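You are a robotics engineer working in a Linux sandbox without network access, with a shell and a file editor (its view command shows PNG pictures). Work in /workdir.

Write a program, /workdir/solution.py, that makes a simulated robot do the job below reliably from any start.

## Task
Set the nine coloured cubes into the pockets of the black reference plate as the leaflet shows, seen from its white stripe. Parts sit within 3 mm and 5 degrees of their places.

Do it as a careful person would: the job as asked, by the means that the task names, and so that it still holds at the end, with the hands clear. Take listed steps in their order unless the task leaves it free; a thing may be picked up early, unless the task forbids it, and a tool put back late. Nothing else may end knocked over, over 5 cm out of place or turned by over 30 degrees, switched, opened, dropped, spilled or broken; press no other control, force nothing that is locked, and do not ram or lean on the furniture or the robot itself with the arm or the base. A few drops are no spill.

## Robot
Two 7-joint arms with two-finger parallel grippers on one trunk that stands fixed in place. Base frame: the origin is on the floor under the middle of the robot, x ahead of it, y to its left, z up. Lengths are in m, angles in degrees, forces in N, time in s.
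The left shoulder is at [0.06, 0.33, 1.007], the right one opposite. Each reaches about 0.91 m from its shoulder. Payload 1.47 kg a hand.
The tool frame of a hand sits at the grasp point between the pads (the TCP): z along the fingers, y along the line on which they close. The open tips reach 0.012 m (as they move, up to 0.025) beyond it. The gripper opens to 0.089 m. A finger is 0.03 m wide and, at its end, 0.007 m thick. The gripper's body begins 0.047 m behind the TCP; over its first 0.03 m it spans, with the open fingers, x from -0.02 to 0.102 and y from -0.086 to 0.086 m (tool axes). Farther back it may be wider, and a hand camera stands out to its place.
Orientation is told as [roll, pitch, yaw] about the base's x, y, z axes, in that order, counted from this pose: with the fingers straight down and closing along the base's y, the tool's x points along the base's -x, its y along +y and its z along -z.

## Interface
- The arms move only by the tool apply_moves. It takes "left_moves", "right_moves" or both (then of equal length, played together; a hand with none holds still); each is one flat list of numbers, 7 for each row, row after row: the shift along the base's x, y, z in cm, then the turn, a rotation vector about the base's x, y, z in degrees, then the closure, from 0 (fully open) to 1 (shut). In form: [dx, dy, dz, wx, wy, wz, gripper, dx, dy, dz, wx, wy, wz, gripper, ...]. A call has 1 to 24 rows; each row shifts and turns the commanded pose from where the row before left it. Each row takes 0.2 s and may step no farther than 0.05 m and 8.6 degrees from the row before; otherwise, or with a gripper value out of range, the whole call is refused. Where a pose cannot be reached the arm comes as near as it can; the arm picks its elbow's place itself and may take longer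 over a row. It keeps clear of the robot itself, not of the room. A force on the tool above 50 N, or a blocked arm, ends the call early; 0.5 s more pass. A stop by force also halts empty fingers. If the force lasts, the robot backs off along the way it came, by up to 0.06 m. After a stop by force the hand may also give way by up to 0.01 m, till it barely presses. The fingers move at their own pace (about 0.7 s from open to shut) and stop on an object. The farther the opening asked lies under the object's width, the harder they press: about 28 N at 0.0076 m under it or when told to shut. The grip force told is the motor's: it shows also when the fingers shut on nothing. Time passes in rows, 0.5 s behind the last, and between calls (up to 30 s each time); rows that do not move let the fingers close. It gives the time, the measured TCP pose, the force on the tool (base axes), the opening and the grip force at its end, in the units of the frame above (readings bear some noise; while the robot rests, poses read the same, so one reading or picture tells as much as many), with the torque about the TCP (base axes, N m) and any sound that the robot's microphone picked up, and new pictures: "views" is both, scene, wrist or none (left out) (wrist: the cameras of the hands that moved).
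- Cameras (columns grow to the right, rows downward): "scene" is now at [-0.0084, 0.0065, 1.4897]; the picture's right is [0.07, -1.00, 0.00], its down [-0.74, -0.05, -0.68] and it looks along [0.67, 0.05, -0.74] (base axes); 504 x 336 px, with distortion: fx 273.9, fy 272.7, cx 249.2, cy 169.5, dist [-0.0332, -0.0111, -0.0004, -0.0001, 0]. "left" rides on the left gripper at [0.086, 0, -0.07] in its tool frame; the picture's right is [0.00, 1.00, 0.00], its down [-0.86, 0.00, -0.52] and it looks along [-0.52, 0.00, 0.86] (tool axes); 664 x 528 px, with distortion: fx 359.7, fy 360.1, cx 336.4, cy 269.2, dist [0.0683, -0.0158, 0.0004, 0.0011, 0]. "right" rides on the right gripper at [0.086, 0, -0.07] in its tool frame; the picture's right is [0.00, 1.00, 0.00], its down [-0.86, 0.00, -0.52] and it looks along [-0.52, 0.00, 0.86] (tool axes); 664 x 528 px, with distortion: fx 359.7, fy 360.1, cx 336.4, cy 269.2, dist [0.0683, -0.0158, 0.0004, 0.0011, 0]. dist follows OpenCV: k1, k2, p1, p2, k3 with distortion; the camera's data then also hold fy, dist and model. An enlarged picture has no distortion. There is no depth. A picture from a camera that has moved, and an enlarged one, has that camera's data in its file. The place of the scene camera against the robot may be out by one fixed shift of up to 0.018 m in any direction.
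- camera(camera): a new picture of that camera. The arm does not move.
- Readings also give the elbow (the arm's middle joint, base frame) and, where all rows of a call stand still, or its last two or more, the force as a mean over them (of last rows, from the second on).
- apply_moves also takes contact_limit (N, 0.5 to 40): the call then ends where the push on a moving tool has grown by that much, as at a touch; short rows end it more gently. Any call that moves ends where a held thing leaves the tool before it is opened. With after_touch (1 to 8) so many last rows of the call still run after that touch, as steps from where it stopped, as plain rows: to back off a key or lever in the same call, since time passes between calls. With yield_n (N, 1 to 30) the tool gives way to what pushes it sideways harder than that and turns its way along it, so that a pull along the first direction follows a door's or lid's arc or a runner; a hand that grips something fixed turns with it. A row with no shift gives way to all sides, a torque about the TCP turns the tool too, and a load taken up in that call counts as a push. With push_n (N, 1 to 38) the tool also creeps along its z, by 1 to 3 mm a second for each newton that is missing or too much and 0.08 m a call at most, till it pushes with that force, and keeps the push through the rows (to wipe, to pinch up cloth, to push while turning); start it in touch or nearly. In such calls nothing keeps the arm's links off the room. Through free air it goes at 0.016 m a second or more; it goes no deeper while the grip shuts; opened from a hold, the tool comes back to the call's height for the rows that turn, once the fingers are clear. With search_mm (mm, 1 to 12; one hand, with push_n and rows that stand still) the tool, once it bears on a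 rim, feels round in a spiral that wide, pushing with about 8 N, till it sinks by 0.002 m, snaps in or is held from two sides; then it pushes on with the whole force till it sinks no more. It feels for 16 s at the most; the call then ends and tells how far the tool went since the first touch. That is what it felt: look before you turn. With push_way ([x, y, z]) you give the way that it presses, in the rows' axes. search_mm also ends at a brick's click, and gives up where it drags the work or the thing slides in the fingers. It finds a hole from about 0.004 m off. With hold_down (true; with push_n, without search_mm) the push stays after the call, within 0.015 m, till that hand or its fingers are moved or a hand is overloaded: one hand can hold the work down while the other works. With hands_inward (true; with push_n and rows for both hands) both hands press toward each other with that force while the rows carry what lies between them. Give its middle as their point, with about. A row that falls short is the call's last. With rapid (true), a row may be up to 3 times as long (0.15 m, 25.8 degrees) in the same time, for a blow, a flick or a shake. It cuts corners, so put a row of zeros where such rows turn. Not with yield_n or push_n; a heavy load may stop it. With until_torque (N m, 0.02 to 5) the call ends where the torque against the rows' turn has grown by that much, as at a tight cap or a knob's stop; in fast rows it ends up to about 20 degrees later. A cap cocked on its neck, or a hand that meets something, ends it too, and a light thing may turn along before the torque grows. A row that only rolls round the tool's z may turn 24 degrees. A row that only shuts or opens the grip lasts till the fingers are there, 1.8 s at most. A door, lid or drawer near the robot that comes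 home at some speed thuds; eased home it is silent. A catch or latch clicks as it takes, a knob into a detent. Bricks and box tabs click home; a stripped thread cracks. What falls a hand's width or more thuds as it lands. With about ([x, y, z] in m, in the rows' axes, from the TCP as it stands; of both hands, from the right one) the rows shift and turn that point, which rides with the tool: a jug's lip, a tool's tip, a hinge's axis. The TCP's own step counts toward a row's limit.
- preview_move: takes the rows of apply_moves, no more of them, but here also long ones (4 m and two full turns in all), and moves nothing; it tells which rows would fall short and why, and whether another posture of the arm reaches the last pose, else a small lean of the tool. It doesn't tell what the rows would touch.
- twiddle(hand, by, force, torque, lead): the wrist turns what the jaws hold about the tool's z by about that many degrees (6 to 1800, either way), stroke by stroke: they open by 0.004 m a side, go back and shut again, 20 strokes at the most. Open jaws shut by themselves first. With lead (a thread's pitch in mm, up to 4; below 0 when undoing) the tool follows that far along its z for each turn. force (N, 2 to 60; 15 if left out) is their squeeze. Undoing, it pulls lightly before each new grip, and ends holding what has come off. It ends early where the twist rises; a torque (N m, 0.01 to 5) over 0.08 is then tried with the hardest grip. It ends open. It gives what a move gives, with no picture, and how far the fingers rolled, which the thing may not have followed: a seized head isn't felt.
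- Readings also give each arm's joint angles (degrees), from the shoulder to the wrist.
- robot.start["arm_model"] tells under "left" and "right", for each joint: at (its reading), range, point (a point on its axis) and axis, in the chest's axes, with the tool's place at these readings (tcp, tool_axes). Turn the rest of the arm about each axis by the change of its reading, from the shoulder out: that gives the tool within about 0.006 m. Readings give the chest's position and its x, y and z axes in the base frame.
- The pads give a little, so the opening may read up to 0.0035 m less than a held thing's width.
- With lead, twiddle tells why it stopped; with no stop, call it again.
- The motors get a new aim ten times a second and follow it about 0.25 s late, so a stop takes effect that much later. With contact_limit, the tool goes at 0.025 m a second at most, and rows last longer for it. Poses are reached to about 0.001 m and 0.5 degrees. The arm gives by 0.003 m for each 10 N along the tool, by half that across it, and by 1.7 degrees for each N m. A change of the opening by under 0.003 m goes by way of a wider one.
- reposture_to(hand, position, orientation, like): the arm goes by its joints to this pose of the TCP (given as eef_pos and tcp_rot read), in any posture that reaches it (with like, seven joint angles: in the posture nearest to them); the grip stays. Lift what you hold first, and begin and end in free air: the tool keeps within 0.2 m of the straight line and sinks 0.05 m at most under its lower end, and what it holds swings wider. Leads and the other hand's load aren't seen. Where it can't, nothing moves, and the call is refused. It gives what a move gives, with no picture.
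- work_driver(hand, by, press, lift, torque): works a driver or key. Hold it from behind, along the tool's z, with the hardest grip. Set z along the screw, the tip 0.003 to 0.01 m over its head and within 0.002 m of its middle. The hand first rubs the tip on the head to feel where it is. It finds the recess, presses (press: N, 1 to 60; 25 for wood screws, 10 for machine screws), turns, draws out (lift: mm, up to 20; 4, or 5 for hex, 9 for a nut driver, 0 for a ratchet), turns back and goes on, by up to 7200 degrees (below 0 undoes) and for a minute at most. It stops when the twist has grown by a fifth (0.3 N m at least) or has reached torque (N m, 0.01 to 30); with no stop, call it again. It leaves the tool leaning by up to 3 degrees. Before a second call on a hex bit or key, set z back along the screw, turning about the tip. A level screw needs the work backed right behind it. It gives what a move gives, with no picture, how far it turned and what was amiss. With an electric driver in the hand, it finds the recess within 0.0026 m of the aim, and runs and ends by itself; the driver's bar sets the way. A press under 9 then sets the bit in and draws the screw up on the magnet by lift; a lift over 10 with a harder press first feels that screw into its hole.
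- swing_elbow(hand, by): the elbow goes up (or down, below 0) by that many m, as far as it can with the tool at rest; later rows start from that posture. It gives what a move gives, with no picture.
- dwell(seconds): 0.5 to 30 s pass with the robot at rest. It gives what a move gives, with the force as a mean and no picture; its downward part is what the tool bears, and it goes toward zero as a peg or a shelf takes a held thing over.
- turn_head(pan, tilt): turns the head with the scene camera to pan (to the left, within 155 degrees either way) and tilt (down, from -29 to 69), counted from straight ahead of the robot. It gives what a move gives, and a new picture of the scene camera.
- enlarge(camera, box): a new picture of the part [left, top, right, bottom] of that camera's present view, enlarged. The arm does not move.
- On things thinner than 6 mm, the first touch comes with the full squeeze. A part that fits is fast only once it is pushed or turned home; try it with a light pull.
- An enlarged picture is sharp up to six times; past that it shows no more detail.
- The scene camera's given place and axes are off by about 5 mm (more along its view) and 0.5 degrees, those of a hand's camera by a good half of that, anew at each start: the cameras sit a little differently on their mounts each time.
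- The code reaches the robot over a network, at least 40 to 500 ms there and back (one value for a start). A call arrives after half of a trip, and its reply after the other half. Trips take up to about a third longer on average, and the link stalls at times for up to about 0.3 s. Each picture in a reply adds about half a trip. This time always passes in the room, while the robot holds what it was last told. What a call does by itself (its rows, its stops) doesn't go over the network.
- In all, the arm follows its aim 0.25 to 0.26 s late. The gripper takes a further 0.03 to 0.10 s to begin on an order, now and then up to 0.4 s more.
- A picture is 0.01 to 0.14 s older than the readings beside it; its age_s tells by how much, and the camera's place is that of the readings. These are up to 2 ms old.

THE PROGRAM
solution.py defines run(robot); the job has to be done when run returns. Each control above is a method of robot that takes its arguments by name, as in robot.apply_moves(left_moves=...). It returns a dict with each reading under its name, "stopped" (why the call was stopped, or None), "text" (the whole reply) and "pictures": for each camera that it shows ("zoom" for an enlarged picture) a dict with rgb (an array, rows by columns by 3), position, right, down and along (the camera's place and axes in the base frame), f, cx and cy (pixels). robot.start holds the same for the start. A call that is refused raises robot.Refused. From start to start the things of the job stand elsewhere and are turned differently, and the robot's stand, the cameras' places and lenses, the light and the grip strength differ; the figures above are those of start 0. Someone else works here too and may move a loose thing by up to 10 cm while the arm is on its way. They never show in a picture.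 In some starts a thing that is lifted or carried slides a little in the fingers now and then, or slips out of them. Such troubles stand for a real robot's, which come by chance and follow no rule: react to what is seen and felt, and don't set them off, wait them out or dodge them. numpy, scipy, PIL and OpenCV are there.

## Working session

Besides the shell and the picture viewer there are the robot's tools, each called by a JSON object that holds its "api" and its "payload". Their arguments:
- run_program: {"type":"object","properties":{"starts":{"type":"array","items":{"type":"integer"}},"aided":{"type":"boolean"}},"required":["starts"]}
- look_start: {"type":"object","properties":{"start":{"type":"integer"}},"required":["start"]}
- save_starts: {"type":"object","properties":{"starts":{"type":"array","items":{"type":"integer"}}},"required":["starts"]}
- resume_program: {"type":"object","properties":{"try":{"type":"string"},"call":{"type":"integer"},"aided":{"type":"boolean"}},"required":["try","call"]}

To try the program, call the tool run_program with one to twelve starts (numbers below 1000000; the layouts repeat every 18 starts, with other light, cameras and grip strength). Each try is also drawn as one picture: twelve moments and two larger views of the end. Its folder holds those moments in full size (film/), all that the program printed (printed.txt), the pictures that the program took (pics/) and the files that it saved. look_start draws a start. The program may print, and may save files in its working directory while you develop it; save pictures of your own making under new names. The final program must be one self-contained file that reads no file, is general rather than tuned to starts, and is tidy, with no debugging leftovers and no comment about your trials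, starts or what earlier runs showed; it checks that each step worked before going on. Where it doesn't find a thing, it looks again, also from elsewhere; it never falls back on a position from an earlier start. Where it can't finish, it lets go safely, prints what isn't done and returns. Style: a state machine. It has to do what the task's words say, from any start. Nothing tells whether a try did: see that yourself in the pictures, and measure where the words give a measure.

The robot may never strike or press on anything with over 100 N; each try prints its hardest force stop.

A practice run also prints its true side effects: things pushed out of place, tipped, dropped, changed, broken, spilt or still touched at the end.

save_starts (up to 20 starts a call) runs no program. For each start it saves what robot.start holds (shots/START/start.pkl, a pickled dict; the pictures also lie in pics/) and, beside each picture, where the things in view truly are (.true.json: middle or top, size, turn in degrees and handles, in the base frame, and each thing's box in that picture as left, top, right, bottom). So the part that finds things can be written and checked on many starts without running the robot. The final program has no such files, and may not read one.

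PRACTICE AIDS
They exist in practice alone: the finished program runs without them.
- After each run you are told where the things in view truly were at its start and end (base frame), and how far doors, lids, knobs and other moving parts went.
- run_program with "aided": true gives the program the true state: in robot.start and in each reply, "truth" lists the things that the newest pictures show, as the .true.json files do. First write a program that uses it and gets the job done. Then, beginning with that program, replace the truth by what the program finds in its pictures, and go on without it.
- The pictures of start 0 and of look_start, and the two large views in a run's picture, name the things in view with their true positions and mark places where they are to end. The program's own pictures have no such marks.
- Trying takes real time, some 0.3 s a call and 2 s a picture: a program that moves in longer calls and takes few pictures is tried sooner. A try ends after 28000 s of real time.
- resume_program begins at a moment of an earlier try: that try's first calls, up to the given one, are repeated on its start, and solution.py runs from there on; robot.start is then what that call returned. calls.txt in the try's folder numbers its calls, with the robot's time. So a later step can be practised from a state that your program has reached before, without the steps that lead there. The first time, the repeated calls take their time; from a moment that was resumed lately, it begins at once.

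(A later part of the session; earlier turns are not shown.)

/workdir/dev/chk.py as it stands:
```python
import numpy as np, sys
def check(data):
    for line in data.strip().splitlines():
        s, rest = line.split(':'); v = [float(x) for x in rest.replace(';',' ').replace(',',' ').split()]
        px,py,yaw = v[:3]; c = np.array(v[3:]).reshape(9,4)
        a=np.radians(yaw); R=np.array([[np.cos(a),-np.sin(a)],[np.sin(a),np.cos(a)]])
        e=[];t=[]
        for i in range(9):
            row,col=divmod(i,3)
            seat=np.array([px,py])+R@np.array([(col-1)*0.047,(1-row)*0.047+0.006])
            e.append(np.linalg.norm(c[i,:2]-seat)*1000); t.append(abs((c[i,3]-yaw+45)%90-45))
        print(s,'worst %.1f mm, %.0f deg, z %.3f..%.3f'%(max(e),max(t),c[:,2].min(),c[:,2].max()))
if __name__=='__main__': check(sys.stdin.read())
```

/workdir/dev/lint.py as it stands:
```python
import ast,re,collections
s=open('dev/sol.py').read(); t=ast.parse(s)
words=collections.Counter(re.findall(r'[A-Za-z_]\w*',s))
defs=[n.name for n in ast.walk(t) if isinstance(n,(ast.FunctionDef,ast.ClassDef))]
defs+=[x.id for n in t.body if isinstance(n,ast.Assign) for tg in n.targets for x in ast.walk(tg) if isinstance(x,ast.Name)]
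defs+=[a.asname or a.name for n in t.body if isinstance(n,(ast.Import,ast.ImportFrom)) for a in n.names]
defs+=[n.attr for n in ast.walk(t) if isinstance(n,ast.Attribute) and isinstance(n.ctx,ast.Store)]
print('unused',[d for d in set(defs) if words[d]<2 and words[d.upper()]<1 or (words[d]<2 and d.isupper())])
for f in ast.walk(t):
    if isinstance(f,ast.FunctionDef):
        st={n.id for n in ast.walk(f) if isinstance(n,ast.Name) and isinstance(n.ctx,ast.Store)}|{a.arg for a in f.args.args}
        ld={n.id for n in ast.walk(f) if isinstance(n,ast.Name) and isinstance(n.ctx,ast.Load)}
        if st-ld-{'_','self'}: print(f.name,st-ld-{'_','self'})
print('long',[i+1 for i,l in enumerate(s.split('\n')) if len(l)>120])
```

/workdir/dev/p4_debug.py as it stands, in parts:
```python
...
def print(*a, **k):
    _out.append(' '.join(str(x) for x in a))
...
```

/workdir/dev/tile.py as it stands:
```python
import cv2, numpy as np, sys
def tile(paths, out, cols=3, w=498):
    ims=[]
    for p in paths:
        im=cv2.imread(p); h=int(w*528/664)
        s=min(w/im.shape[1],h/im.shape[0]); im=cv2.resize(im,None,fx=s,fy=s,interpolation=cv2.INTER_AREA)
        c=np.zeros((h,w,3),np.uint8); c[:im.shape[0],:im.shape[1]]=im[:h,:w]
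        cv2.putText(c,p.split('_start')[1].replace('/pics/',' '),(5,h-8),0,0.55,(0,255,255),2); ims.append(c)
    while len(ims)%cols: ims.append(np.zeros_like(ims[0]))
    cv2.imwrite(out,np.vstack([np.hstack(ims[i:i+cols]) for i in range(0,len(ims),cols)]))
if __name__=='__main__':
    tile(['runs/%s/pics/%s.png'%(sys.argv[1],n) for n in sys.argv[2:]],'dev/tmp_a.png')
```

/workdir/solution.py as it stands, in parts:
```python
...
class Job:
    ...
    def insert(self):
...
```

{"api": "run_program", "payload": {"starts": [94,95,96,97,98,99,100,101,102,103,104,105]}}

```text
start 94: the program ran to its end; ended at 396 s after 241 calls; force stops 0; side effects: none; picture: runs/020_start94/film.png
truly, at the start (base frame, m): reference plate middle [0.479, 0.325, 0.859], turned -33.0 degrees; reference cube middle [0.484, 0.016, 0.869], turned -98.0 degrees; reference cube middle [0.474, -0.153, 0.865], turned -67.0 degrees; reference cube middle [0.528, -0.199, 0.865], turned 0.0 degrees; reference cube middle [0.538, 0.016, 0.869], turned -83.0 degrees; reference cube middle [0.422, 0.025, 0.869], turned -161.0 degrees; reference cube middle [0.431, 0.083, 0.869], turned -84.0 degrees; reference cube middle [0.523, -0.042, 0.869], turned 22.0 degrees; reference cube middle [0.37, 0.026, 0.865], turned -25.0 degrees; reference cube middle [0.477, 0.16, 0.865], turned -58.0 degrees; shallow tray middle [0.485, 0.015, 0.857], turned -90.0 degrees; electric screwdriver middle [0.641, -0.211, 0.938], turned 72.0 degrees; leaflet middle [0.706, 0.146, 0.983], turned -88.0 degrees; screwdriver stand middle [0.647, -0.193, 0.889], turned -108.0 degrees
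truly, at the end (base frame, m): reference plate middle [0.479, 0.325, 0.859], turned -33.0 degrees; reference cube middle [0.468, 0.395, 0.873], turned -33.0 degrees; reference cube middle [0.508, 0.369, 0.873], turned -33.0 degrees; reference cube middle [0.548, 0.344, 0.873], turned 57.0 degrees; reference cube middle [0.443, 0.356, 0.873], turned -33.0 degrees; reference cube middle [0.483, 0.33, 0.873], turned -123.0 degrees; reference cube middle [0.523, 0.304, 0.873], turned -33.0 degrees; reference cube middle [0.418, 0.316, 0.873], turned 57.0 degrees; reference cube middle [0.458, 0.29, 0.873], turned 57.0 degrees; reference cube middle [0.497, 0.265, 0.873], turned -33.0 degrees; data cable middle [0.678, 0.515, 0.969]; clamp switch middle [0.682, -0.448, 0.926], turned to -25.0 degrees (shut -25.0, open 25.0); scan button middle [0.69, -0.568, 0.912], slid to -0.0 (shut 0.0, open 0.004); turn button middle [0.69, -0.508, 0.912], slid to -0.0 (shut 0.0, open 0.004)
truly, parts that move: clamp switch turns from -25 (shut) to 25 (open) degrees: -25 at the start, -25 to -25 on the way, -25 at the end; scan button slides from 0 (shut) to 4 (open) mm: -0 at the start, -0 to -0 on the way, -0 at the end; turn button slides from 0 (shut) to 4 (open) mm: -0 at the start, -0 to -0 on the way, -0 at the end; power switch turns from 0 (shut) to 90 (open) degrees: 90 at the start, 90 to 90 on the way, 90 at the end; tools drawer slides from 0 (shut) to 380 (open) mm: 0 at the start, 0 to 0 on the way, 0 at the end; screwdriver bit turns from 0 (shut) to 360 (open) degrees: 0 at the start, 0 to 0 on the way, 0 at the end
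All nine cubes sit in their pockets.

start 95: the program ran to its end; ended at 560 s after 259 calls; force stops 0; side effects: none; picture: runs/020_start95/film.png
truly, at the start (base frame, m): reference plate middle [0.694, 0.15, 0.859], turned -172.0 degrees; reference cube middle [0.645, -0.146, 0.869], turned -144.0 degrees; reference cube middle [0.686, 0.023, 0.865], turned 132.0 degrees; reference cube middle [0.572, 0.034, 0.865], turned -74.0 degrees; reference cube middle [0.639, -0.064, 0.869], turned -3.0 degrees; reference cube middle [0.766, -0.359, 0.865], turned 61.0 degrees; reference cube middle [0.57, -0.206, 0.865], turned -17.0 degrees; reference cube middle [0.682, -0.295, 0.865], turned 142.0 degrees; reference cube middle [0.714, -0.078, 0.869], turned 46.0 degrees; reference cube middle [0.583, -0.265, 0.865], turned 48.0 degrees
truly, at the end (base frame, m): reference plate middle [0.694, 0.15, 0.859], turned -172.0 degrees; reference cube middle [0.748, 0.103, 0.873], turned -82.0 degrees; reference cube middle [0.702, 0.097, 0.873], turned 98.0 degrees; reference cube middle [0.655, 0.09, 0.873], turned -82.0 degrees; reference cube middle [0.742, 0.15, 0.873], turned 8.0 degrees; reference cube middle [0.696, 0.143, 0.873], turned 98.0 degrees; reference cube middle [0.649, 0.137, 0.873], turned 8.0 degrees; reference cube middle [0.736, 0.197, 0.873], turned -172.0 degrees; reference cube middle [0.689, 0.19, 0.873], turned 98.0 degrees; reference cube middle [0.643, 0.183, 0.873], turned 98.0 degrees
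truly, parts that move: screwdriver button slides from 0 (shut) to 2 (open) mm: -0 at the start, -0 to -0 on the way, -0 at the end; power switch turns from 0 (shut) to 90 (open) degrees: 90 at the start, 90 to 90 on the way, 90 at the end; clamp switch turns from -25 (shut) to 25 (open) degrees: -25 at the start, -25 to -25 on the way, -25 at the end; screwdriver bit turns from 0 (shut) to 360 (open) degrees: 0 at the start, 0 to 0 on the way, 0 at the end
All nine cubes sit in their pockets.

start 96: the program ran to its end; ended at 479 s after 283 calls; force stops 0; side effects: none; picture: runs/020_start96/film.png
truly, at the start (base frame, m): reference plate middle [0.634, 0.176, 0.859], turned -113.0 degrees; reference cube middle [0.527, -0.109, 0.865], turned 111.0 degrees; reference cube middle [0.708, -0.293, 0.865], turned -174.0 degrees; reference cube middle [0.69, -0.019, 0.869], turned -83.0 degrees; reference cube middle [0.695, -0.108, 0.869], turned 104.0 degrees; reference cube middle [0.524, -0.051, 0.865], turned 63.0 degrees; reference cube middle [0.642, -0.15, 0.869], turned 161.0 degrees; reference cube middle [0.652, -0.244, 0.865], turned 108.0 degrees; reference cube middle [0.635, -0.019, 0.869], turned -91.0 degrees; reference cube middle [0.631, -0.069, 0.869], turned 67.0 degrees; shallow tray middle [0.635, -0.085, 0.857], turned -90.0 degrees
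truly, at the end (base frame, m): reference plate middle [0.634, 0.176, 0.859], turned -113.0 degrees; reference cube middle [0.702, 0.198, 0.873], turned 157.0 degrees; reference cube middle [0.684, 0.155, 0.873], turned -113.0 degrees; reference cube middle [0.665, 0.112, 0.873], turned -23.0 degrees; reference cube middle [0.659, 0.217, 0.873], turned 157.0 degrees; reference cube middle [0.641, 0.174, 0.873], turned 157.0 degrees; reference cube middle [0.622, 0.129, 0.873], turned 157.0 degrees; reference cube middle [0.616, 0.235, 0.873], turned -114.0 degrees; reference cube middle [0.597, 0.192, 0.873], turned -23.0 degrees; reference cube middle [0.579, 0.149, 0.873], turned 157.0 degrees
truly, parts that move: screwdriver button slides from 0 (shut) to 2 (open) mm: -0 at the start, -0 to -0 on the way, -0 at the end; power switch turns from 0 (shut) to 90 (open) degrees: 90 at the start, 90 to 90 on the way, 90 at the end; clamp switch turns from -25 (shut) to 25 (open) degrees: -25 at the start, -25 to -25 on the way, -25 at the end; screwdriver bit turns from 0 (shut) to 360 (open) degrees: 0 at the start, 0 to 0 on the way, 0 at the end
All nine cubes sit in their pockets.

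start 97: the program ran to its end; ended at 503 s after 281 calls; force stops 0; side effects: none; picture: runs/020_start97/film.png
truly, at the start (base frame, m): reference plate middle [0.627, 0.118, 0.859], turned -28.0 degrees; reference cube middle [0.673, -0.188, 0.869], turned 20.0 degrees; reference cube middle [0.606, -0.373, 0.865], turned 113.0 degrees; reference cube middle [0.521, -0.038, 0.865], turned 66.0 degrees; reference cube middle [0.69, -0.112, 0.869], turned 154.0 degrees; reference cube middle [0.697, -0.022, 0.865], turned 165.0 degrees; reference cube middle [0.587, -0.163, 0.869], turned -97.0 degrees; reference cube middle [0.681, -0.341, 0.865], turned 129.0 degrees; reference cube middle [0.695, -0.242, 0.869], turned 130.0 degrees; reference cube middle [0.521, -0.092, 0.865], turned -169.0 degrees
truly, at the end (base frame, m): reference plate middle [0.627, 0.118, 0.859], turned -28.0 degrees; reference cube middle [0.61, 0.187, 0.873], turned 152.0 degrees; reference cube middle [0.652, 0.165, 0.873], turned -118.0 degrees; reference cube middle [0.694, 0.143, 0.873], turned 62.0 degrees; reference cube middle [0.589, 0.146, 0.873], turned -118.0 degrees; reference cube middle [0.631, 0.124, 0.873], turned 64.0 degrees; reference cube middle [0.672, 0.102, 0.873], turned -28.0 degrees; reference cube middle [0.567, 0.104, 0.873], turned 152.0 degrees; reference cube middle [0.609, 0.082, 0.873], turned 152.0 degrees; reference cube middle [0.65, 0.061, 0.873], turned -118.0 degrees
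truly, parts that move: screwdriver button slides from 0 (shut) to 2 (open) mm: -0 at the start, -0 to -0 on the way, -0 at the end; power switch turns from 0 (shut) to 90 (open) degrees: 90 at the start, 90 to 90 on the way, 90 at the end; clamp switch turns from -25 (shut) to 25 (open) degrees: -25 at the start, -25 to -25 on the way, -25 at the end; screwdriver bit turns from 0 (shut) to 360 (open) degrees: 0 at the start, 0 to 0 on the way, 0 at the end
The green cube is not where it was.
The blue cube slipped out of the fingers.
All nine cubes sit in their pockets.

start 98: the program ran to its end; ended at 484 s after 284 calls; force stops 0; side effects: none; picture: runs/020_start98/film.png
truly, at the start (base frame, m): reference plate middle [0.678, 0.14, 0.859], turned 18.0 degrees; reference cube middle [0.684, -0.134, 0.869], turned -98.0 degrees; reference cube middle [0.632, -0.274, 0.865], turned 171.0 degrees; reference cube middle [0.744, -0.133, 0.869], turned -42.0 degrees; reference cube middle [0.756, -0.303, 0.865], turned 8.0 degrees; reference cube middle [0.698, -0.291, 0.865], turned -98.0 degrees; reference cube middle [0.581, 0.004, 0.865], turned 11.0 degrees; reference cube middle [0.626, -0.199, 0.869], turned 65.0 degrees; reference cube middle [0.697, -0.229, 0.869], turned 90.0 degrees; reference cube middle [0.567, -0.127, 0.865], turned -86.0 degrees
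truly, at the end (base frame, m): reference plate middle [0.678, 0.14, 0.859], turned 18.0 degrees; reference cube middle [0.617, 0.177, 0.873], turned -72.0 degrees; reference cube middle [0.662, 0.192, 0.873], turned -162.0 degrees; reference cube middle [0.706, 0.206, 0.873], turned 18.0 degrees; reference cube middle [0.63, 0.132, 0.873], turned 18.0 degrees; reference cube middle [0.675, 0.147, 0.873], turned -72.0 degrees; reference cube middle [0.721, 0.161, 0.873], turned 18.0 degrees; reference cube middle [0.645, 0.087, 0.873], turned 108.0 degrees; reference cube middle [0.69, 0.102, 0.873], turned 108.0 degrees; reference cube middle [0.735, 0.115, 0.873], turned -72.0 degrees
truly, parts that move: power switch turns from 0 (shut) to 90 (open) degrees: 90 at the start, 90 to 90 on the way, 90 at the end; screwdriver bit turns from 0 (shut) to 360 (open) degrees: 0 at the start, 0 to 0 on the way, 0 at the end; screwdriver button slides from 0 (shut) to 2 (open) mm: -0 at the start, -0 to -0 on the way, -0 at the end; clamp switch turns from -25 (shut) to 25 (open) degrees: -25 at the start, -25 to -25 on the way, -25 at the end
All nine cubes sit in their pockets.

start 99: the program ran to its end; ended at 407 s after 238 calls; force stops 0; side effects: none; picture: runs/020_start99/film.png
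truly, at the start (base frame, m): reference plate middle [0.513, 0.227, 0.859], turned -4.0 degrees; reference cube middle [0.533, 0.048, 0.865], turned 85.0 degrees; reference cube middle [0.619, -0.238, 0.865], turned 164.0 degrees; reference cube middle [0.572, -0.129, 0.869], turned 90.0 degrees; reference cube middle [0.458, -0.262, 0.865], turned -59.0 degrees; reference cube middle [0.516, -0.162, 0.869], turned 21.0 degrees; reference cube middle [0.536, -0.245, 0.865], turned 164.0 degrees; reference cube middle [0.488, -0.053, 0.869], turned 16.0 degrees; reference cube middle [0.572, -0.082, 0.869], turned -88.0 degrees; reference cube middle [0.464, 0.079, 0.865], turned -92.0 degrees; shallow tray middle [0.535, -0.085, 0.857], turned -90.0 degrees; screwdriver button middle [0.675, -0.362, 0.965], slid to -0.0 (shut 0.0, open 0.002)
truly, at the end (base frame, m): reference plate middle [0.513, 0.227, 0.859], turned -4.0 degrees; reference cube middle [0.471, 0.284, 0.873], turned 86.0 degrees; reference cube middle [0.518, 0.281, 0.873], turned 176.0 degrees; reference cube middle [0.565, 0.276, 0.873], turned 85.0 degrees; reference cube middle [0.468, 0.237, 0.873], turned -4.0 degrees; reference cube middle [0.514, 0.234, 0.873], turned -4.0 degrees; reference cube middle [0.56, 0.23, 0.873], turned -94.0 degrees; reference cube middle [0.463, 0.189, 0.873], turned -5.0 degrees; reference cube middle [0.511, 0.187, 0.873], turned -94.0 degrees; reference cube middle [0.558, 0.183, 0.873], turned -94.0 degrees
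truly, parts that move: screwdriver button slides from 0 (shut) to 2 (open) mm: -0 at the start, -0 to -0 on the way, -0 at the end; power switch turns from 0 (shut) to 90 (open) degrees: 90 at the start, 90 to 90 on the way, 90 at the end; clamp switch turns from -25 (shut) to 25 (open) degrees: -25 at the start, -25 to -25 on the way, -25 at the end; screwdriver bit turns from 0 (shut) to 360 (open) degrees: 0 at the start, 0 to 0 on the way, 0 at the end
All nine cubes sit in their pockets.

start 100: the program ran to its end; ended at 378 s after 229 calls; force stops 0; side effects: none; picture: runs/020_start100/film.png
truly, at the start (base frame, m): reference plate middle [0.648, 0.076, 0.859], turned -88.0 degrees; reference cube middle [0.642, -0.149, 0.869], turned -174.0 degrees; reference cube middle [0.64, -0.202, 0.869], turned -146.0 degrees; reference cube middle [0.66, -0.065, 0.869], turned -46.0 degrees; reference cube middle [0.526, -0.045, 0.865], turned 56.0 degrees; reference cube middle [0.52, -0.119, 0.865], turned 3.0 degrees; reference cube middle [0.693, -0.191, 0.869], turned 156.0 degrees; reference cube middle [0.608, -0.299, 0.865], turned -107.0 degrees; reference cube middle [0.674, -0.343, 0.865], turned -74.0 degrees; reference cube middle [0.521, 0.068, 0.865], turned 173.0 degrees; shallow tray middle [0.635, -0.135, 0.857], turned -90.0 degrees
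truly, at the end (base frame, m): reference plate middle [0.648, 0.076, 0.859], turned -88.0 degrees; reference cube middle [0.699, 0.125, 0.873], turned -178.0 degrees; reference cube middle [0.701, 0.077, 0.873], turned -88.0 degrees; reference cube middle [0.703, 0.03, 0.873], turned 2.0 degrees; reference cube middle [0.653, 0.122, 0.873], turned 2.0 degrees; reference cube middle [0.654, 0.075, 0.873], turned 2.0 degrees; reference cube middle [0.656, 0.028, 0.873], turned -178.0 degrees; reference cube middle [0.606, 0.121, 0.873], turned -88.0 degrees; reference cube middle [0.607, 0.074, 0.873], turned 2.0 degrees; reference cube middle [0.609, 0.027, 0.873], turned -178.0 degrees
truly, parts that move: screwdriver button slides from 0 (shut) to 2 (open) mm: -0 at the start, -0 to -0 on the way, -0 at the end; power switch turns from 0 (shut) to 90 (open) degrees: 90 at the start, 90 to 90 on the way, 90 at the end; screwdriver bit turns from 0 (shut) to 360 (open) degrees: 0 at the start, 0 to 0 on the way, 0 at the end; clamp switch turns from -25 (shut) to 25 (open) degrees: -25 at the start, -25 to -25 on the way, -25 at the end
All nine cubes sit in their pockets.

start 101: the program ran to its end; ended at 384 s after 221 calls; force stops 0; side effects: none; picture: runs/020_start101/film.png
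truly, at the start (base frame, m): reference plate middle [0.612, 0.105, 0.859], turned 44.0 degrees; reference cube middle [0.593, -0.166, 0.869], turned 124.0 degrees; reference cube middle [0.688, -0.349, 0.865], turned -128.0 degrees; reference cube middle [0.667, -0.23, 0.869], turned 70.0 degrees; reference cube middle [0.52, -0.156, 0.865], turned 79.0 degrees; reference cube middle [0.598, -0.234, 0.869], turned -86.0 degrees; reference cube middle [0.666, -0.174, 0.869], turned -10.0 degrees; reference cube middle [0.662, -0.302, 0.865], turned -90.0 degrees; reference cube middle [0.676, -0.102, 0.869], turned 151.0 degrees; reference cube middle [0.574, -0.339, 0.865], turned -54.0 degrees; shallow tray middle [0.648, -0.164, 0.857], turned -88.0 degrees
truly, at the end (base frame, m): reference plate middle [0.612, 0.105, 0.859], turned 44.0 degrees; reference cube middle [0.541, 0.111, 0.873], turned 134.0 degrees; reference cube middle [0.575, 0.143, 0.873], turned -46.0 degrees; reference cube middle [0.608, 0.176, 0.873], turned 134.0 degrees; reference cube middle [0.575, 0.076, 0.873], turned 134.0 degrees; reference cube middle [0.608, 0.11, 0.873], turned -46.0 degrees; reference cube middle [0.641, 0.142, 0.873], turned 44.0 degrees; reference cube middle [0.608, 0.043, 0.873], turned -136.0 degrees; reference cube middle [0.642, 0.076, 0.873], turned -136.0 degrees; reference cube middle [0.675, 0.109, 0.873], turned 44.0 degrees
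truly, parts that move: screwdriver button slides from 0 (shut) to 2 (open) mm: -0 at the start, -0 to -0 on the way, -0 at the end; power switch turns from 0 (shut) to 90 (open) degrees: 90 at the start, 90 to 90 on the way, 90 at the end; screwdriver bit turns from 0 (shut) to 360 (open) degrees: 0 at the start, 0 to 0 on the way, 0 at the end
All nine cubes sit in their pockets.

start 102: the program ran to its end; ended at 401 s after 260 calls; force stops 0; side effects: none; picture: runs/020_start102/film.png
truly, at the start (base frame, m): reference plate middle [0.586, 0.096, 0.859], turned 150.0 degrees; reference cube middle [0.584, -0.184, 0.869], turned -98.0 degrees; reference cube middle [0.544, -0.043, 0.865], turned 100.0 degrees; reference cube middle [0.64, -0.119, 0.869], turned -83.0 degrees; reference cube middle [0.643, -0.328, 0.865], turned 161.0 degrees; reference cube middle [0.619, -0.378, 0.865], turned -21.0 degrees; reference cube middle [0.537, -0.102, 0.869], turned -19.0 degrees; reference cube middle [0.635, -0.204, 0.869], turned -115.0 degrees; reference cube middle [0.592, -0.32, 0.865], turned -159.0 degrees; reference cube middle [0.473, -0.076, 0.865], turned 85.0 degrees; shallow tray middle [0.585, -0.185, 0.857], turned -90.0 degrees
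truly, at the end (base frame, m): reference plate middle [0.586, 0.096, 0.859], turned 150.0 degrees; reference cube middle [0.601, 0.027, 0.873], turned -119.0 degrees; reference cube middle [0.559, 0.05, 0.873], turned 60.0 degrees; reference cube middle [0.519, 0.072, 0.873], turned -119.0 degrees; reference cube middle [0.625, 0.068, 0.873], turned 151.0 degrees; reference cube middle [0.583, 0.091, 0.873], turned -29.0 degrees; reference cube middle [0.541, 0.114, 0.873], turned 60.0 degrees; reference cube middle [0.647, 0.108, 0.873], turned -30.0 degrees; reference cube middle [0.606, 0.133, 0.873], turned -120.0 degrees; reference cube middle [0.564, 0.155, 0.873], turned 150.0 degrees; index card middle [0.62, 0.71, 0.85], turned -86.0 degrees
truly, parts that move: screwdriver button slides from 0 (shut) to 2 (open) mm: -0 at the start, -0 to -0 on the way, -0 at the end; power switch turns from 0 (shut) to 90 (open) degrees: 90 at the start, 90 to 90 on the way, 90 at the end; clamp switch turns from -25 (shut) to 25 (open) degrees: -25 at the start, -25 to -25 on the way, -25 at the end; screwdriver bit turns from 0 (shut) to 360 (open) degrees: 0 at the start, 0 to 0 on the way, 0 at the end
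The purple cube slipped out of the fingers.
The yellow cube slipped out of the fingers.
All nine cubes sit in their pockets.

start 103: the program ran to its end; ended at 362 s after 235 calls; force stops 0; side effects: none; picture: runs/020_start103/film.png
truly, at the start (base frame, m): reference plate middle [0.555, 0.115, 0.859], turned -91.0 degrees; reference cube middle [0.422, -0.007, 0.865], turned -100.0 degrees; reference cube middle [0.424, -0.158, 0.865], turned -85.0 degrees; reference cube middle [0.433, 0.113, 0.865], turned -99.0 degrees; reference cube middle [0.548, -0.148, 0.869], turned 109.0 degrees; reference cube middle [0.592, -0.263, 0.865], turned -179.0 degrees; reference cube middle [0.489, -0.107, 0.869], turned 122.0 degrees; reference cube middle [0.489, -0.189, 0.869], turned 127.0 degrees; reference cube middle [0.547, -0.082, 0.869], turned -83.0 degrees; reference cube middle [0.576, -0.33, 0.865], turned -89.0 degrees; shallow tray middle [0.544, -0.128, 0.857], turned -87.0 degrees
truly, at the end (base frame, m): reference plate middle [0.555, 0.115, 0.859], turned -91.0 degrees; reference cube middle [0.609, 0.16, 0.873], turned -91.0 degrees; reference cube middle [0.609, 0.113, 0.873], turned -91.0 degrees; reference cube middle [0.608, 0.066, 0.873], turned -91.0 degrees; reference cube middle [0.562, 0.161, 0.873], turned 89.0 degrees; reference cube middle [0.562, 0.114, 0.873], turned 179.0 degrees; reference cube middle [0.56, 0.067, 0.873], turned 89.0 degrees; reference cube middle [0.516, 0.163, 0.873], turned 89.0 degrees; reference cube middle [0.514, 0.115, 0.873], turned -91.0 degrees; reference cube middle [0.513, 0.068, 0.873], turned -1.0 degrees; index card middle [0.57, 0.76, 0.85], turned -86.0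 degrees
truly, parts that move: screwdriver button slides from 0 (shut) to 2 (open) mm: -0 at the start, -0 to -0 on the way, -0 at the end; power switch turns from 0 (shut) to 90 (open) degrees: 90 at the start, 90 to 90 on the way, 90 at the end; clamp switch turns from -25 (shut) to 25 (open) degrees: -25 at the start, -25 to -25 on the way, -25 at the end; screwdriver bit turns from 0 (shut) to 360 (open) degrees: 0 at the start, 0 to 0 on the way, 0 at the end
All nine cubes sit in their pockets.

start 104: the program ran to its end; ended at 381 s after 240 calls; force stops 0; side effects: none; picture: runs/020_start104/film.png
truly, at the start (base frame, m): reference plate middle [0.522, 0.291, 0.859], turned 22.0 degrees; reference cube middle [0.534, -0.034, 0.869], turned -98.0 degrees; reference cube middle [0.588, -0.103, 0.869], turned -88.0 degrees; reference cube middle [0.42, -0.088, 0.865], turned -7.0 degrees; reference cube middle [0.494, 0.115, 0.865], turned -86.0 degrees; reference cube middle [0.58, -0.225, 0.865], turned -86.0 degrees; reference cube middle [0.475, -0.016, 0.869], turned 52.0 degrees; reference cube middle [0.516, -0.218, 0.865], turned -47.0 degrees; reference cube middle [0.549, 0.132, 0.865], turned 11.0 degrees; reference cube middle [0.507, -0.108, 0.869], turned -69.0 degrees; shallow tray middle [0.535, -0.035, 0.857], turned -90.0 degrees; leaflet middle [0.749, 0.066, 0.983], turned -90.0 degrees; electric screwdriver middle [0.691, -0.261, 0.938], turned 72.0 degrees; screwdriver button middle [0.675, -0.312, 0.965], slid to -0.0 (shut 0.0, open 0.002); screwdriver stand middle [0.697, -0.243, 0.889], turned -108.0 degrees; data cable middle [0.728, 0.465, 0.969]
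truly, at the end (base frame, m): reference plate middle [0.522, 0.291, 0.859], turned 22.0 degrees; reference cube middle [0.459, 0.323, 0.873], turned -68.0 degrees; reference cube middle [0.503, 0.34, 0.873], turned -69.0 degrees; reference cube middle [0.546, 0.358, 0.873], turned 22.0 degrees; reference cube middle [0.477, 0.28, 0.873], turned -68.0 degrees; reference cube middle [0.519, 0.297, 0.873], turned -68.0 degrees; reference cube middle [0.564, 0.314, 0.873], turned 22.0 degrees; reference cube middle [0.493, 0.235, 0.873], turned 22.0 degrees; reference cube middle [0.537, 0.253, 0.873], turned 22.0 degrees; reference cube middle [0.582, 0.269, 0.873], turned -68.0 degrees
truly, parts that move: screwdriver button slides from 0 (shut) to 2 (open) mm: -0 at the start, -0 to -0 on the way, -0 at the end; tools drawer slides from 0 (shut) to 380 (open) mm: 0 at the start, 0 to 0 on the way, 0 at the end; power switch turns from 0 (shut) to 90 (open) degrees: 90 at the start, 90 to 90 on the way, 90 at the end; clamp switch turns from -25 (shut) to 25 (open) degrees: -25 at the start, -25 to -25 on the way, -25 at the end; screwdriver bit turns from 0 (shut) to 360 (open) degrees: 0 at the start, 0 to 0 on the way, 0 at the end
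All nine cubes sit in their pockets.

start 105: the program ran to its end; ended at 504 s after 295 calls; force stops 0; side effects: none; picture: runs/020_start105/film.png
truly, at the start (base frame, m): reference plate middle [0.627, 0.232, 0.859], turned 128.0 degrees; reference cube middle [0.631, -0.251, 0.865], turned 164.0 degrees; reference cube middle [0.695, -0.079, 0.869], turned 120.0 degrees; reference cube middle [0.702, 0.087, 0.865], turned -82.0 degrees; reference cube middle [0.713, -0.244, 0.865], turned 19.0 degrees; reference cube middle [0.518, -0.1, 0.865], turned 177.0 degrees; reference cube middle [0.659, -0.151, 0.869], turned -154.0 degrees; reference cube middle [0.52, 0.001, 0.865], turned 8.0 degrees; reference cube middle [0.697, -0.304, 0.865], turned 12.0 degrees; reference cube middle [0.619, -0.092, 0.869], turned 20.0 degrees; shallow tray middle [0.635, -0.085, 0.857], turned -90.0 degrees
truly, at the end (base frame, m): reference plate middle [0.627, 0.232, 0.859], turned 128.0 degrees; reference cube middle [0.614, 0.163, 0.873], turned -141.0 degrees; reference cube middle [0.585, 0.2, 0.873], turned -142.0 degrees; reference cube middle [0.556, 0.237, 0.873], turned -52.0 degrees; reference cube middle [0.651, 0.191, 0.873], turned 38.0 degrees; reference cube middle [0.622, 0.229, 0.873], turned -142.0 degrees; reference cube middle [0.593, 0.266, 0.873], turned -52.0 degrees; reference cube middle [0.688, 0.221, 0.873], turned 38.0 degrees; reference cube middle [0.659, 0.258, 0.873], turned 38.0 degrees; reference cube middle [0.63, 0.295, 0.873], turned 38.0 degrees
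truly, parts that move: screwdriver button slides from 0 (shut) to 2 (open) mm: -0 at the start, -0 to -0 on the way, -0 at the end; power switch turns from 0 (shut) to 90 (open) degrees: 90 at the start, 90 to 90 on the way, 90 at the end; clamp switch turns from -25 (shut) to 25 (open) degrees: -25 at the start, -25 to -25 on the way, -25 at the end; screwdriver bit turns from 0 (shut) to 360 (open) degrees: 0 at the start, 0 to 0 on the way, 0 at the end; tools drawer slides from 0 (shut) to 380 (open) mm: 0 at the start, 0 to 0 on the way, 0 at the end
All nine cubes sit in their pockets.
```

```bash
cd /workdir && cmp solution.py dev/final_v1.py && cmp solution.py runs/020_start105/solution.py && cmp solution.py runs/019_start82/solution.py && echo "same file as tried" && python dev/chk.py <<'EOF'
94: .479 .325 -33; .468 .395 .873 -33; .508 .369 .873 -33; .548 .344 .873 57; .443 .356 .873 -33; .483 .33 .873 -123; .523 .304 .873 -33; .418 .316 .873 57; .458 .29 .873 57; .497 .265 .873 -33
95: .694 .15 -172; .748 .103 .873 -82; .702 .097 .873 98; .655 .09 .873 -82; .742 .15 .873 8; .696 .143 .873 98; .649 .137 .873 8; .736 .197 .873 -172; .689 .19 .873 98; .643 .183 .873 98
96: .634 .176 -113; .702 .198 .873 157; .684 .155 .873 -113; .665 .112 .873 -23; .659 .217 .873 157; .641 .174 .873 157; .622 .129 .873 157; .616 .235 .873 -114; .597 .192 .873 -23; .579 .149 .873 157
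97: .627 .118 -28; .61 .187 .873 152; .652 .165 .873 -118; .694 .143 .873 62; .589 .146 .873 -118; .631 .124 .873 64; .672 .102 .873 -28; .567 .104 .873 152; .609 .082 .873 152; .65 .061 .873 -118
98: .678 .14 18; .617 .177 .873 -72; .662 .192 .873 -162; .706 .206 .873 18; .63 .132 .873 18; .675 .147 .873 -72; .721 .161 .873 18; .645 .087 .873 108; .69 .102 .873 108; .735 .115 .873 -72
99: .513 .227 -4; .471 .284 .873 86; .518 .281 .873 176; .565 .276 .873 85; .468 .237 .873 -4; .514 .234 .873 -4; .56 .23 .873 -94; .463 .189 .873 -5; .511 .187 .873 -94; .558 .183 .873 -94
100: .648 .076 -88; .699 .125 .873 -178; .701 .077 .873 -88; .703 .03 .873 2; .653 .122 .873 2; .654 .075 .873 2; .656 .028 .873 -178; .606 .121 .873 -88; .607 .074 .873 2; .609 .027 .873 -178
101: .612 .105 44; .541 .111 .873 134; .575 .143 .873 -46; .608 .176 .873 134; .575 .076 .873 134; .608 .11 .873 -46; .641 .142 .873 44; .608 .043 .873 -136; .642 .076 .873 -136; .675 .109 .873 44
102: .586 .096 150; .601 .027 .873 -119; .559 .05 .873 60; .519 .072 .873 -119; .625 .068 .873 151; .583 .091 .873 -29; .541 .114 .873 60; .647 .108 .873 -30; .606 .133 .873 -120; .564 .155 .873 150
103: .555 .115 -91; .609 .16 .873 -91; .609 .113 .873 -91; .608 .066 .873 -91; .562 .161 .873 89; .562 .114 .873 179; .56 .067 .873 89; .516 .163 .873 89; .514 .115 .873 -91; .513 .068 .873 -1
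104: .522 .291 22; .459 .323 .873 -68; .503 .34 .873 -69; .546 .358 .873 22; .477 .28 .873 -68; .519 .297 .873 -68; .564 .314 .873 22; .493 .235 .873 22; .537 .253 .873 22; .582 .269 .873 -68
105: .627 .232 128; .614 .163 .873 -141; .585 .2 .873 -142; .556 .237 .873 -52; .651 .191 .873 38; .622 .229 .873 -142; .593 .266 .873 -52; .688 .221 .873 38; .659 .258 .873 38; .63 .295 .873 38
EOF
python - <<'EOF'
import cv2, glob, numpy as np
ims=[]
for run in sorted(glob.glob('/workdir/runs/019_*')+glob.glob('/workdir/runs/020_*'), key=lambda r:int(r.split('start')[-1])):
    fs=sorted(glob.glob(run+'/pics/*_zoom.png'), key=lambda f:int(f.split('/')[-1].split('_')[0]))
    im=cv2.imread(fs[-2]); im=cv2.resize(im,(400,264),interpolation=cv2.INTER_AREA)
    cv2.putText(im,run.split('start')[-1],(5,256),0,0.7,(0,0,255),2); ims.append(im)
cv2.imwrite('/workdir/dev/tmp_ends.png',np.vstack([np.hstack(ims[i:i+4]) for i in range(0,24,4)]))
EOF
```

```text
same file as tried
94 worst 1.5 mm, 0 deg, z 0.873..0.873
95 worst 1.6 mm, 0 deg, z 0.873..0.873
96 worst 1.6 mm, 1 deg, z 0.873..0.873
97 worst 1.5 mm, 2 deg, z 0.873..0.873
98 worst 1.7 mm, 0 deg, z 0.873..0.873
99 worst 1.7 mm, 1 deg, z 0.873..0.873
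100 worst 1.3 mm, 0 deg, z 0.873..0.873
101 worst 1.6 mm, 0 deg, z 0.873..0.873
102 worst 1.8 mm, 1 deg, z 0.873..0.873
103 worst 1.5 mm, 0 deg, z 0.873..0.873
104 worst 1.9 mm, 1 deg, z 0.873..0.873
105 worst 0.8 mm, 1 deg, z 0.873..0.873
```

View /workdir/dev/tmp_ends.png

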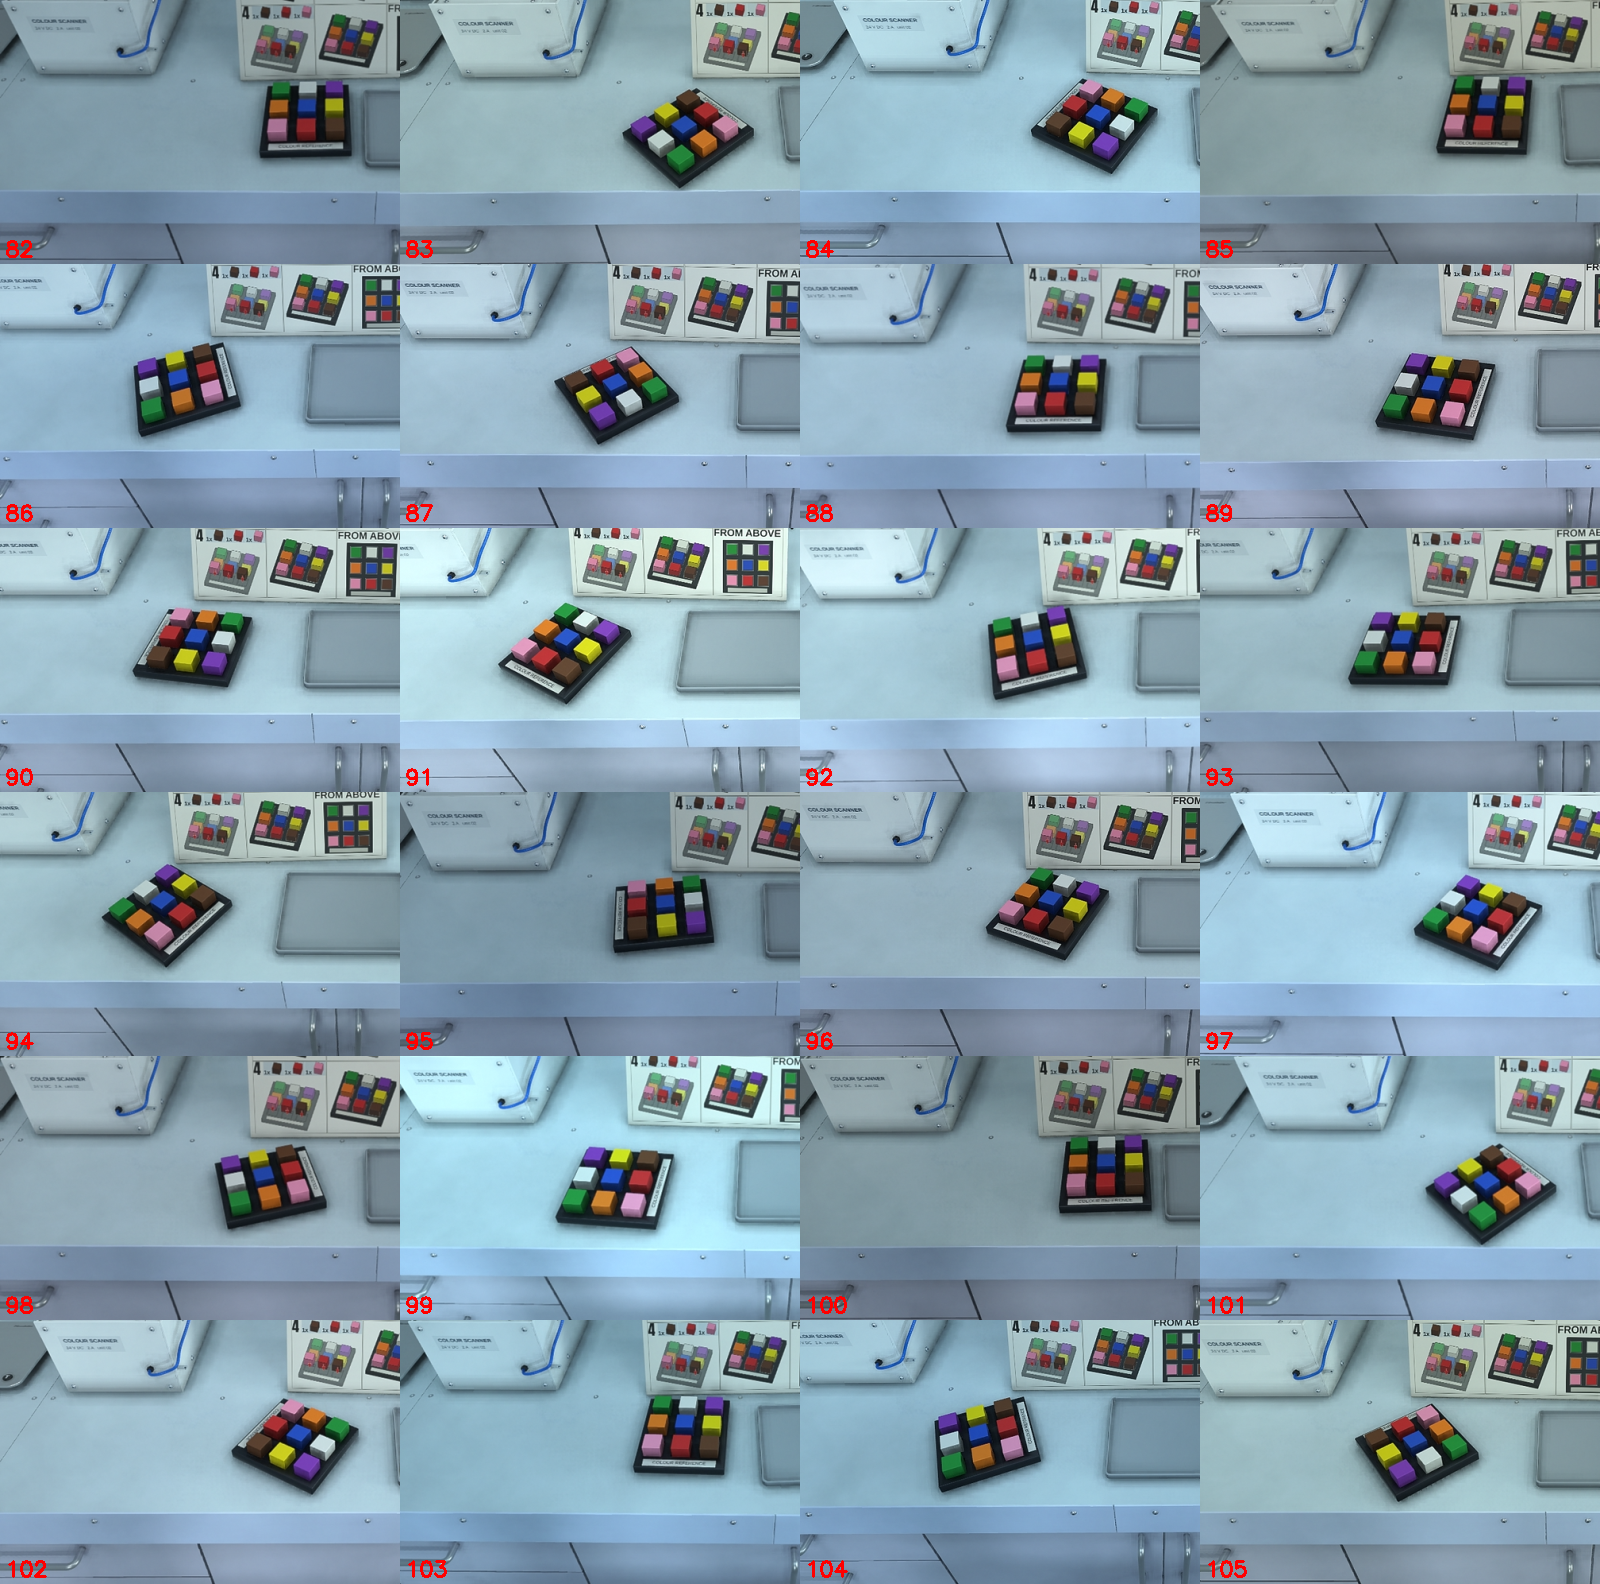

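```bash
cd /workdir && python - <<'EOF'
import glob, sys
sys.path.insert(0,'dev')
from tile import tile
fs=sorted(glob.glob('runs/020_start97/pics/*.png'), key=lambda f:int(f.split('/')[-1].split('_')[0]))
names=[f.split('/')[-1][:-4] for f in fs]
hits=[i for i in range(12,len(names)-2) if 'zoom' in names[i-1] and 'zoom' not in names[i] and 'zoom' in names[i+1]]
print([names[i] for i in hits])
i=hits[0]
tile([fs[i-1],fs[i],fs[i+2]],'dev/tmp_a.png')
EOF
echo; grep -n "#" solution.py | grep -v -- "# ---" | cut -c1-150; echo; grep -n -i -E "trial|earlier|practice|layout|aided|todo|time\.sleep|np\.load|imread" solution.py; python dev/lint.py; tail -3 solution.py
```

```text
['107_right', '185_left']

24:PLATE_HALF = (0.0745, 0.0805)       # plate frame: origin on top, stripe toward -y
32:POCKETS = [(row, column) for row in (0, 1, 2) for column in (2, 1, 0)]    # in the leaflet's order
34:SHEET_SIZE = (0.422, 0.303)         # sheet frame: origin at its foot, y up the sheet
36:PANEL_PITCH = 0.0303                # of the squares in the leaflet's view from above
38:# Shares of red and green, and brightness, with the bench top taken as white.
45:GAMMA = 1.7                         # edges are unbiased in light, not in picture values
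339:BORDER, RIDGE, FAINT = range(3)     # an edge lies round a thing, or within it, or may not show at all
437:    support: float      # share of the visible outline that lies on edges
438:    seen: float         # share of the outline that is visible
513:# Edges of a wide open finger as its hand's camera sees them: start, end and the way out.
986:GRIP_DEPTH = 0.014                  # of the fingertips under the cube's top
988:HEADROOM = 0.022                    # under a carried cube
1048:        self.ground = []            # points that are known to lie on the bench
1049:        self.spots = []             # flat places, with the room round each
1050:        self.troubles = []          # tool poses that did not work, with what that counts against them
1208:MOST_TRIES = 14                     # errands begun for any one colour
1240:        self.held = None            # the cube in the tool's frame
1242:        self.retries = 0            # with the present hold
1243:        self.plate_looks = 0        # since the last survey that agreed with it
1246:        self.abandoned = {}         # colours with the reason
1247:        self.ruled_out = []         # colours with a place where the hand saw no such cube
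1292:    # Moves
1331:    # Looks
1407:    # States

unused ['__matmul__']
long []

def run(robot):
    Job(robot).run()
```

View /workdir/dev/tmp_a.png

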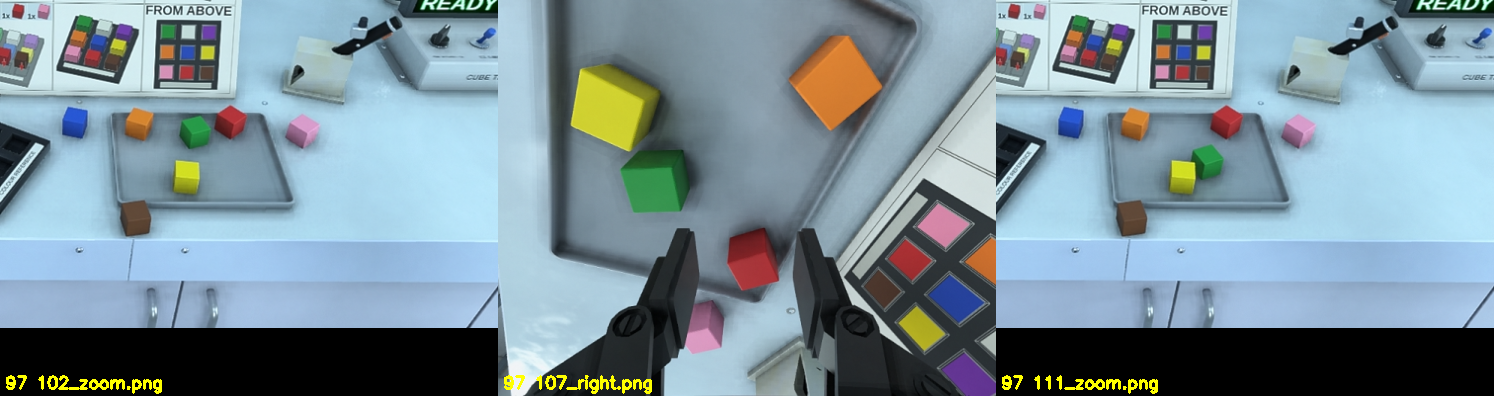

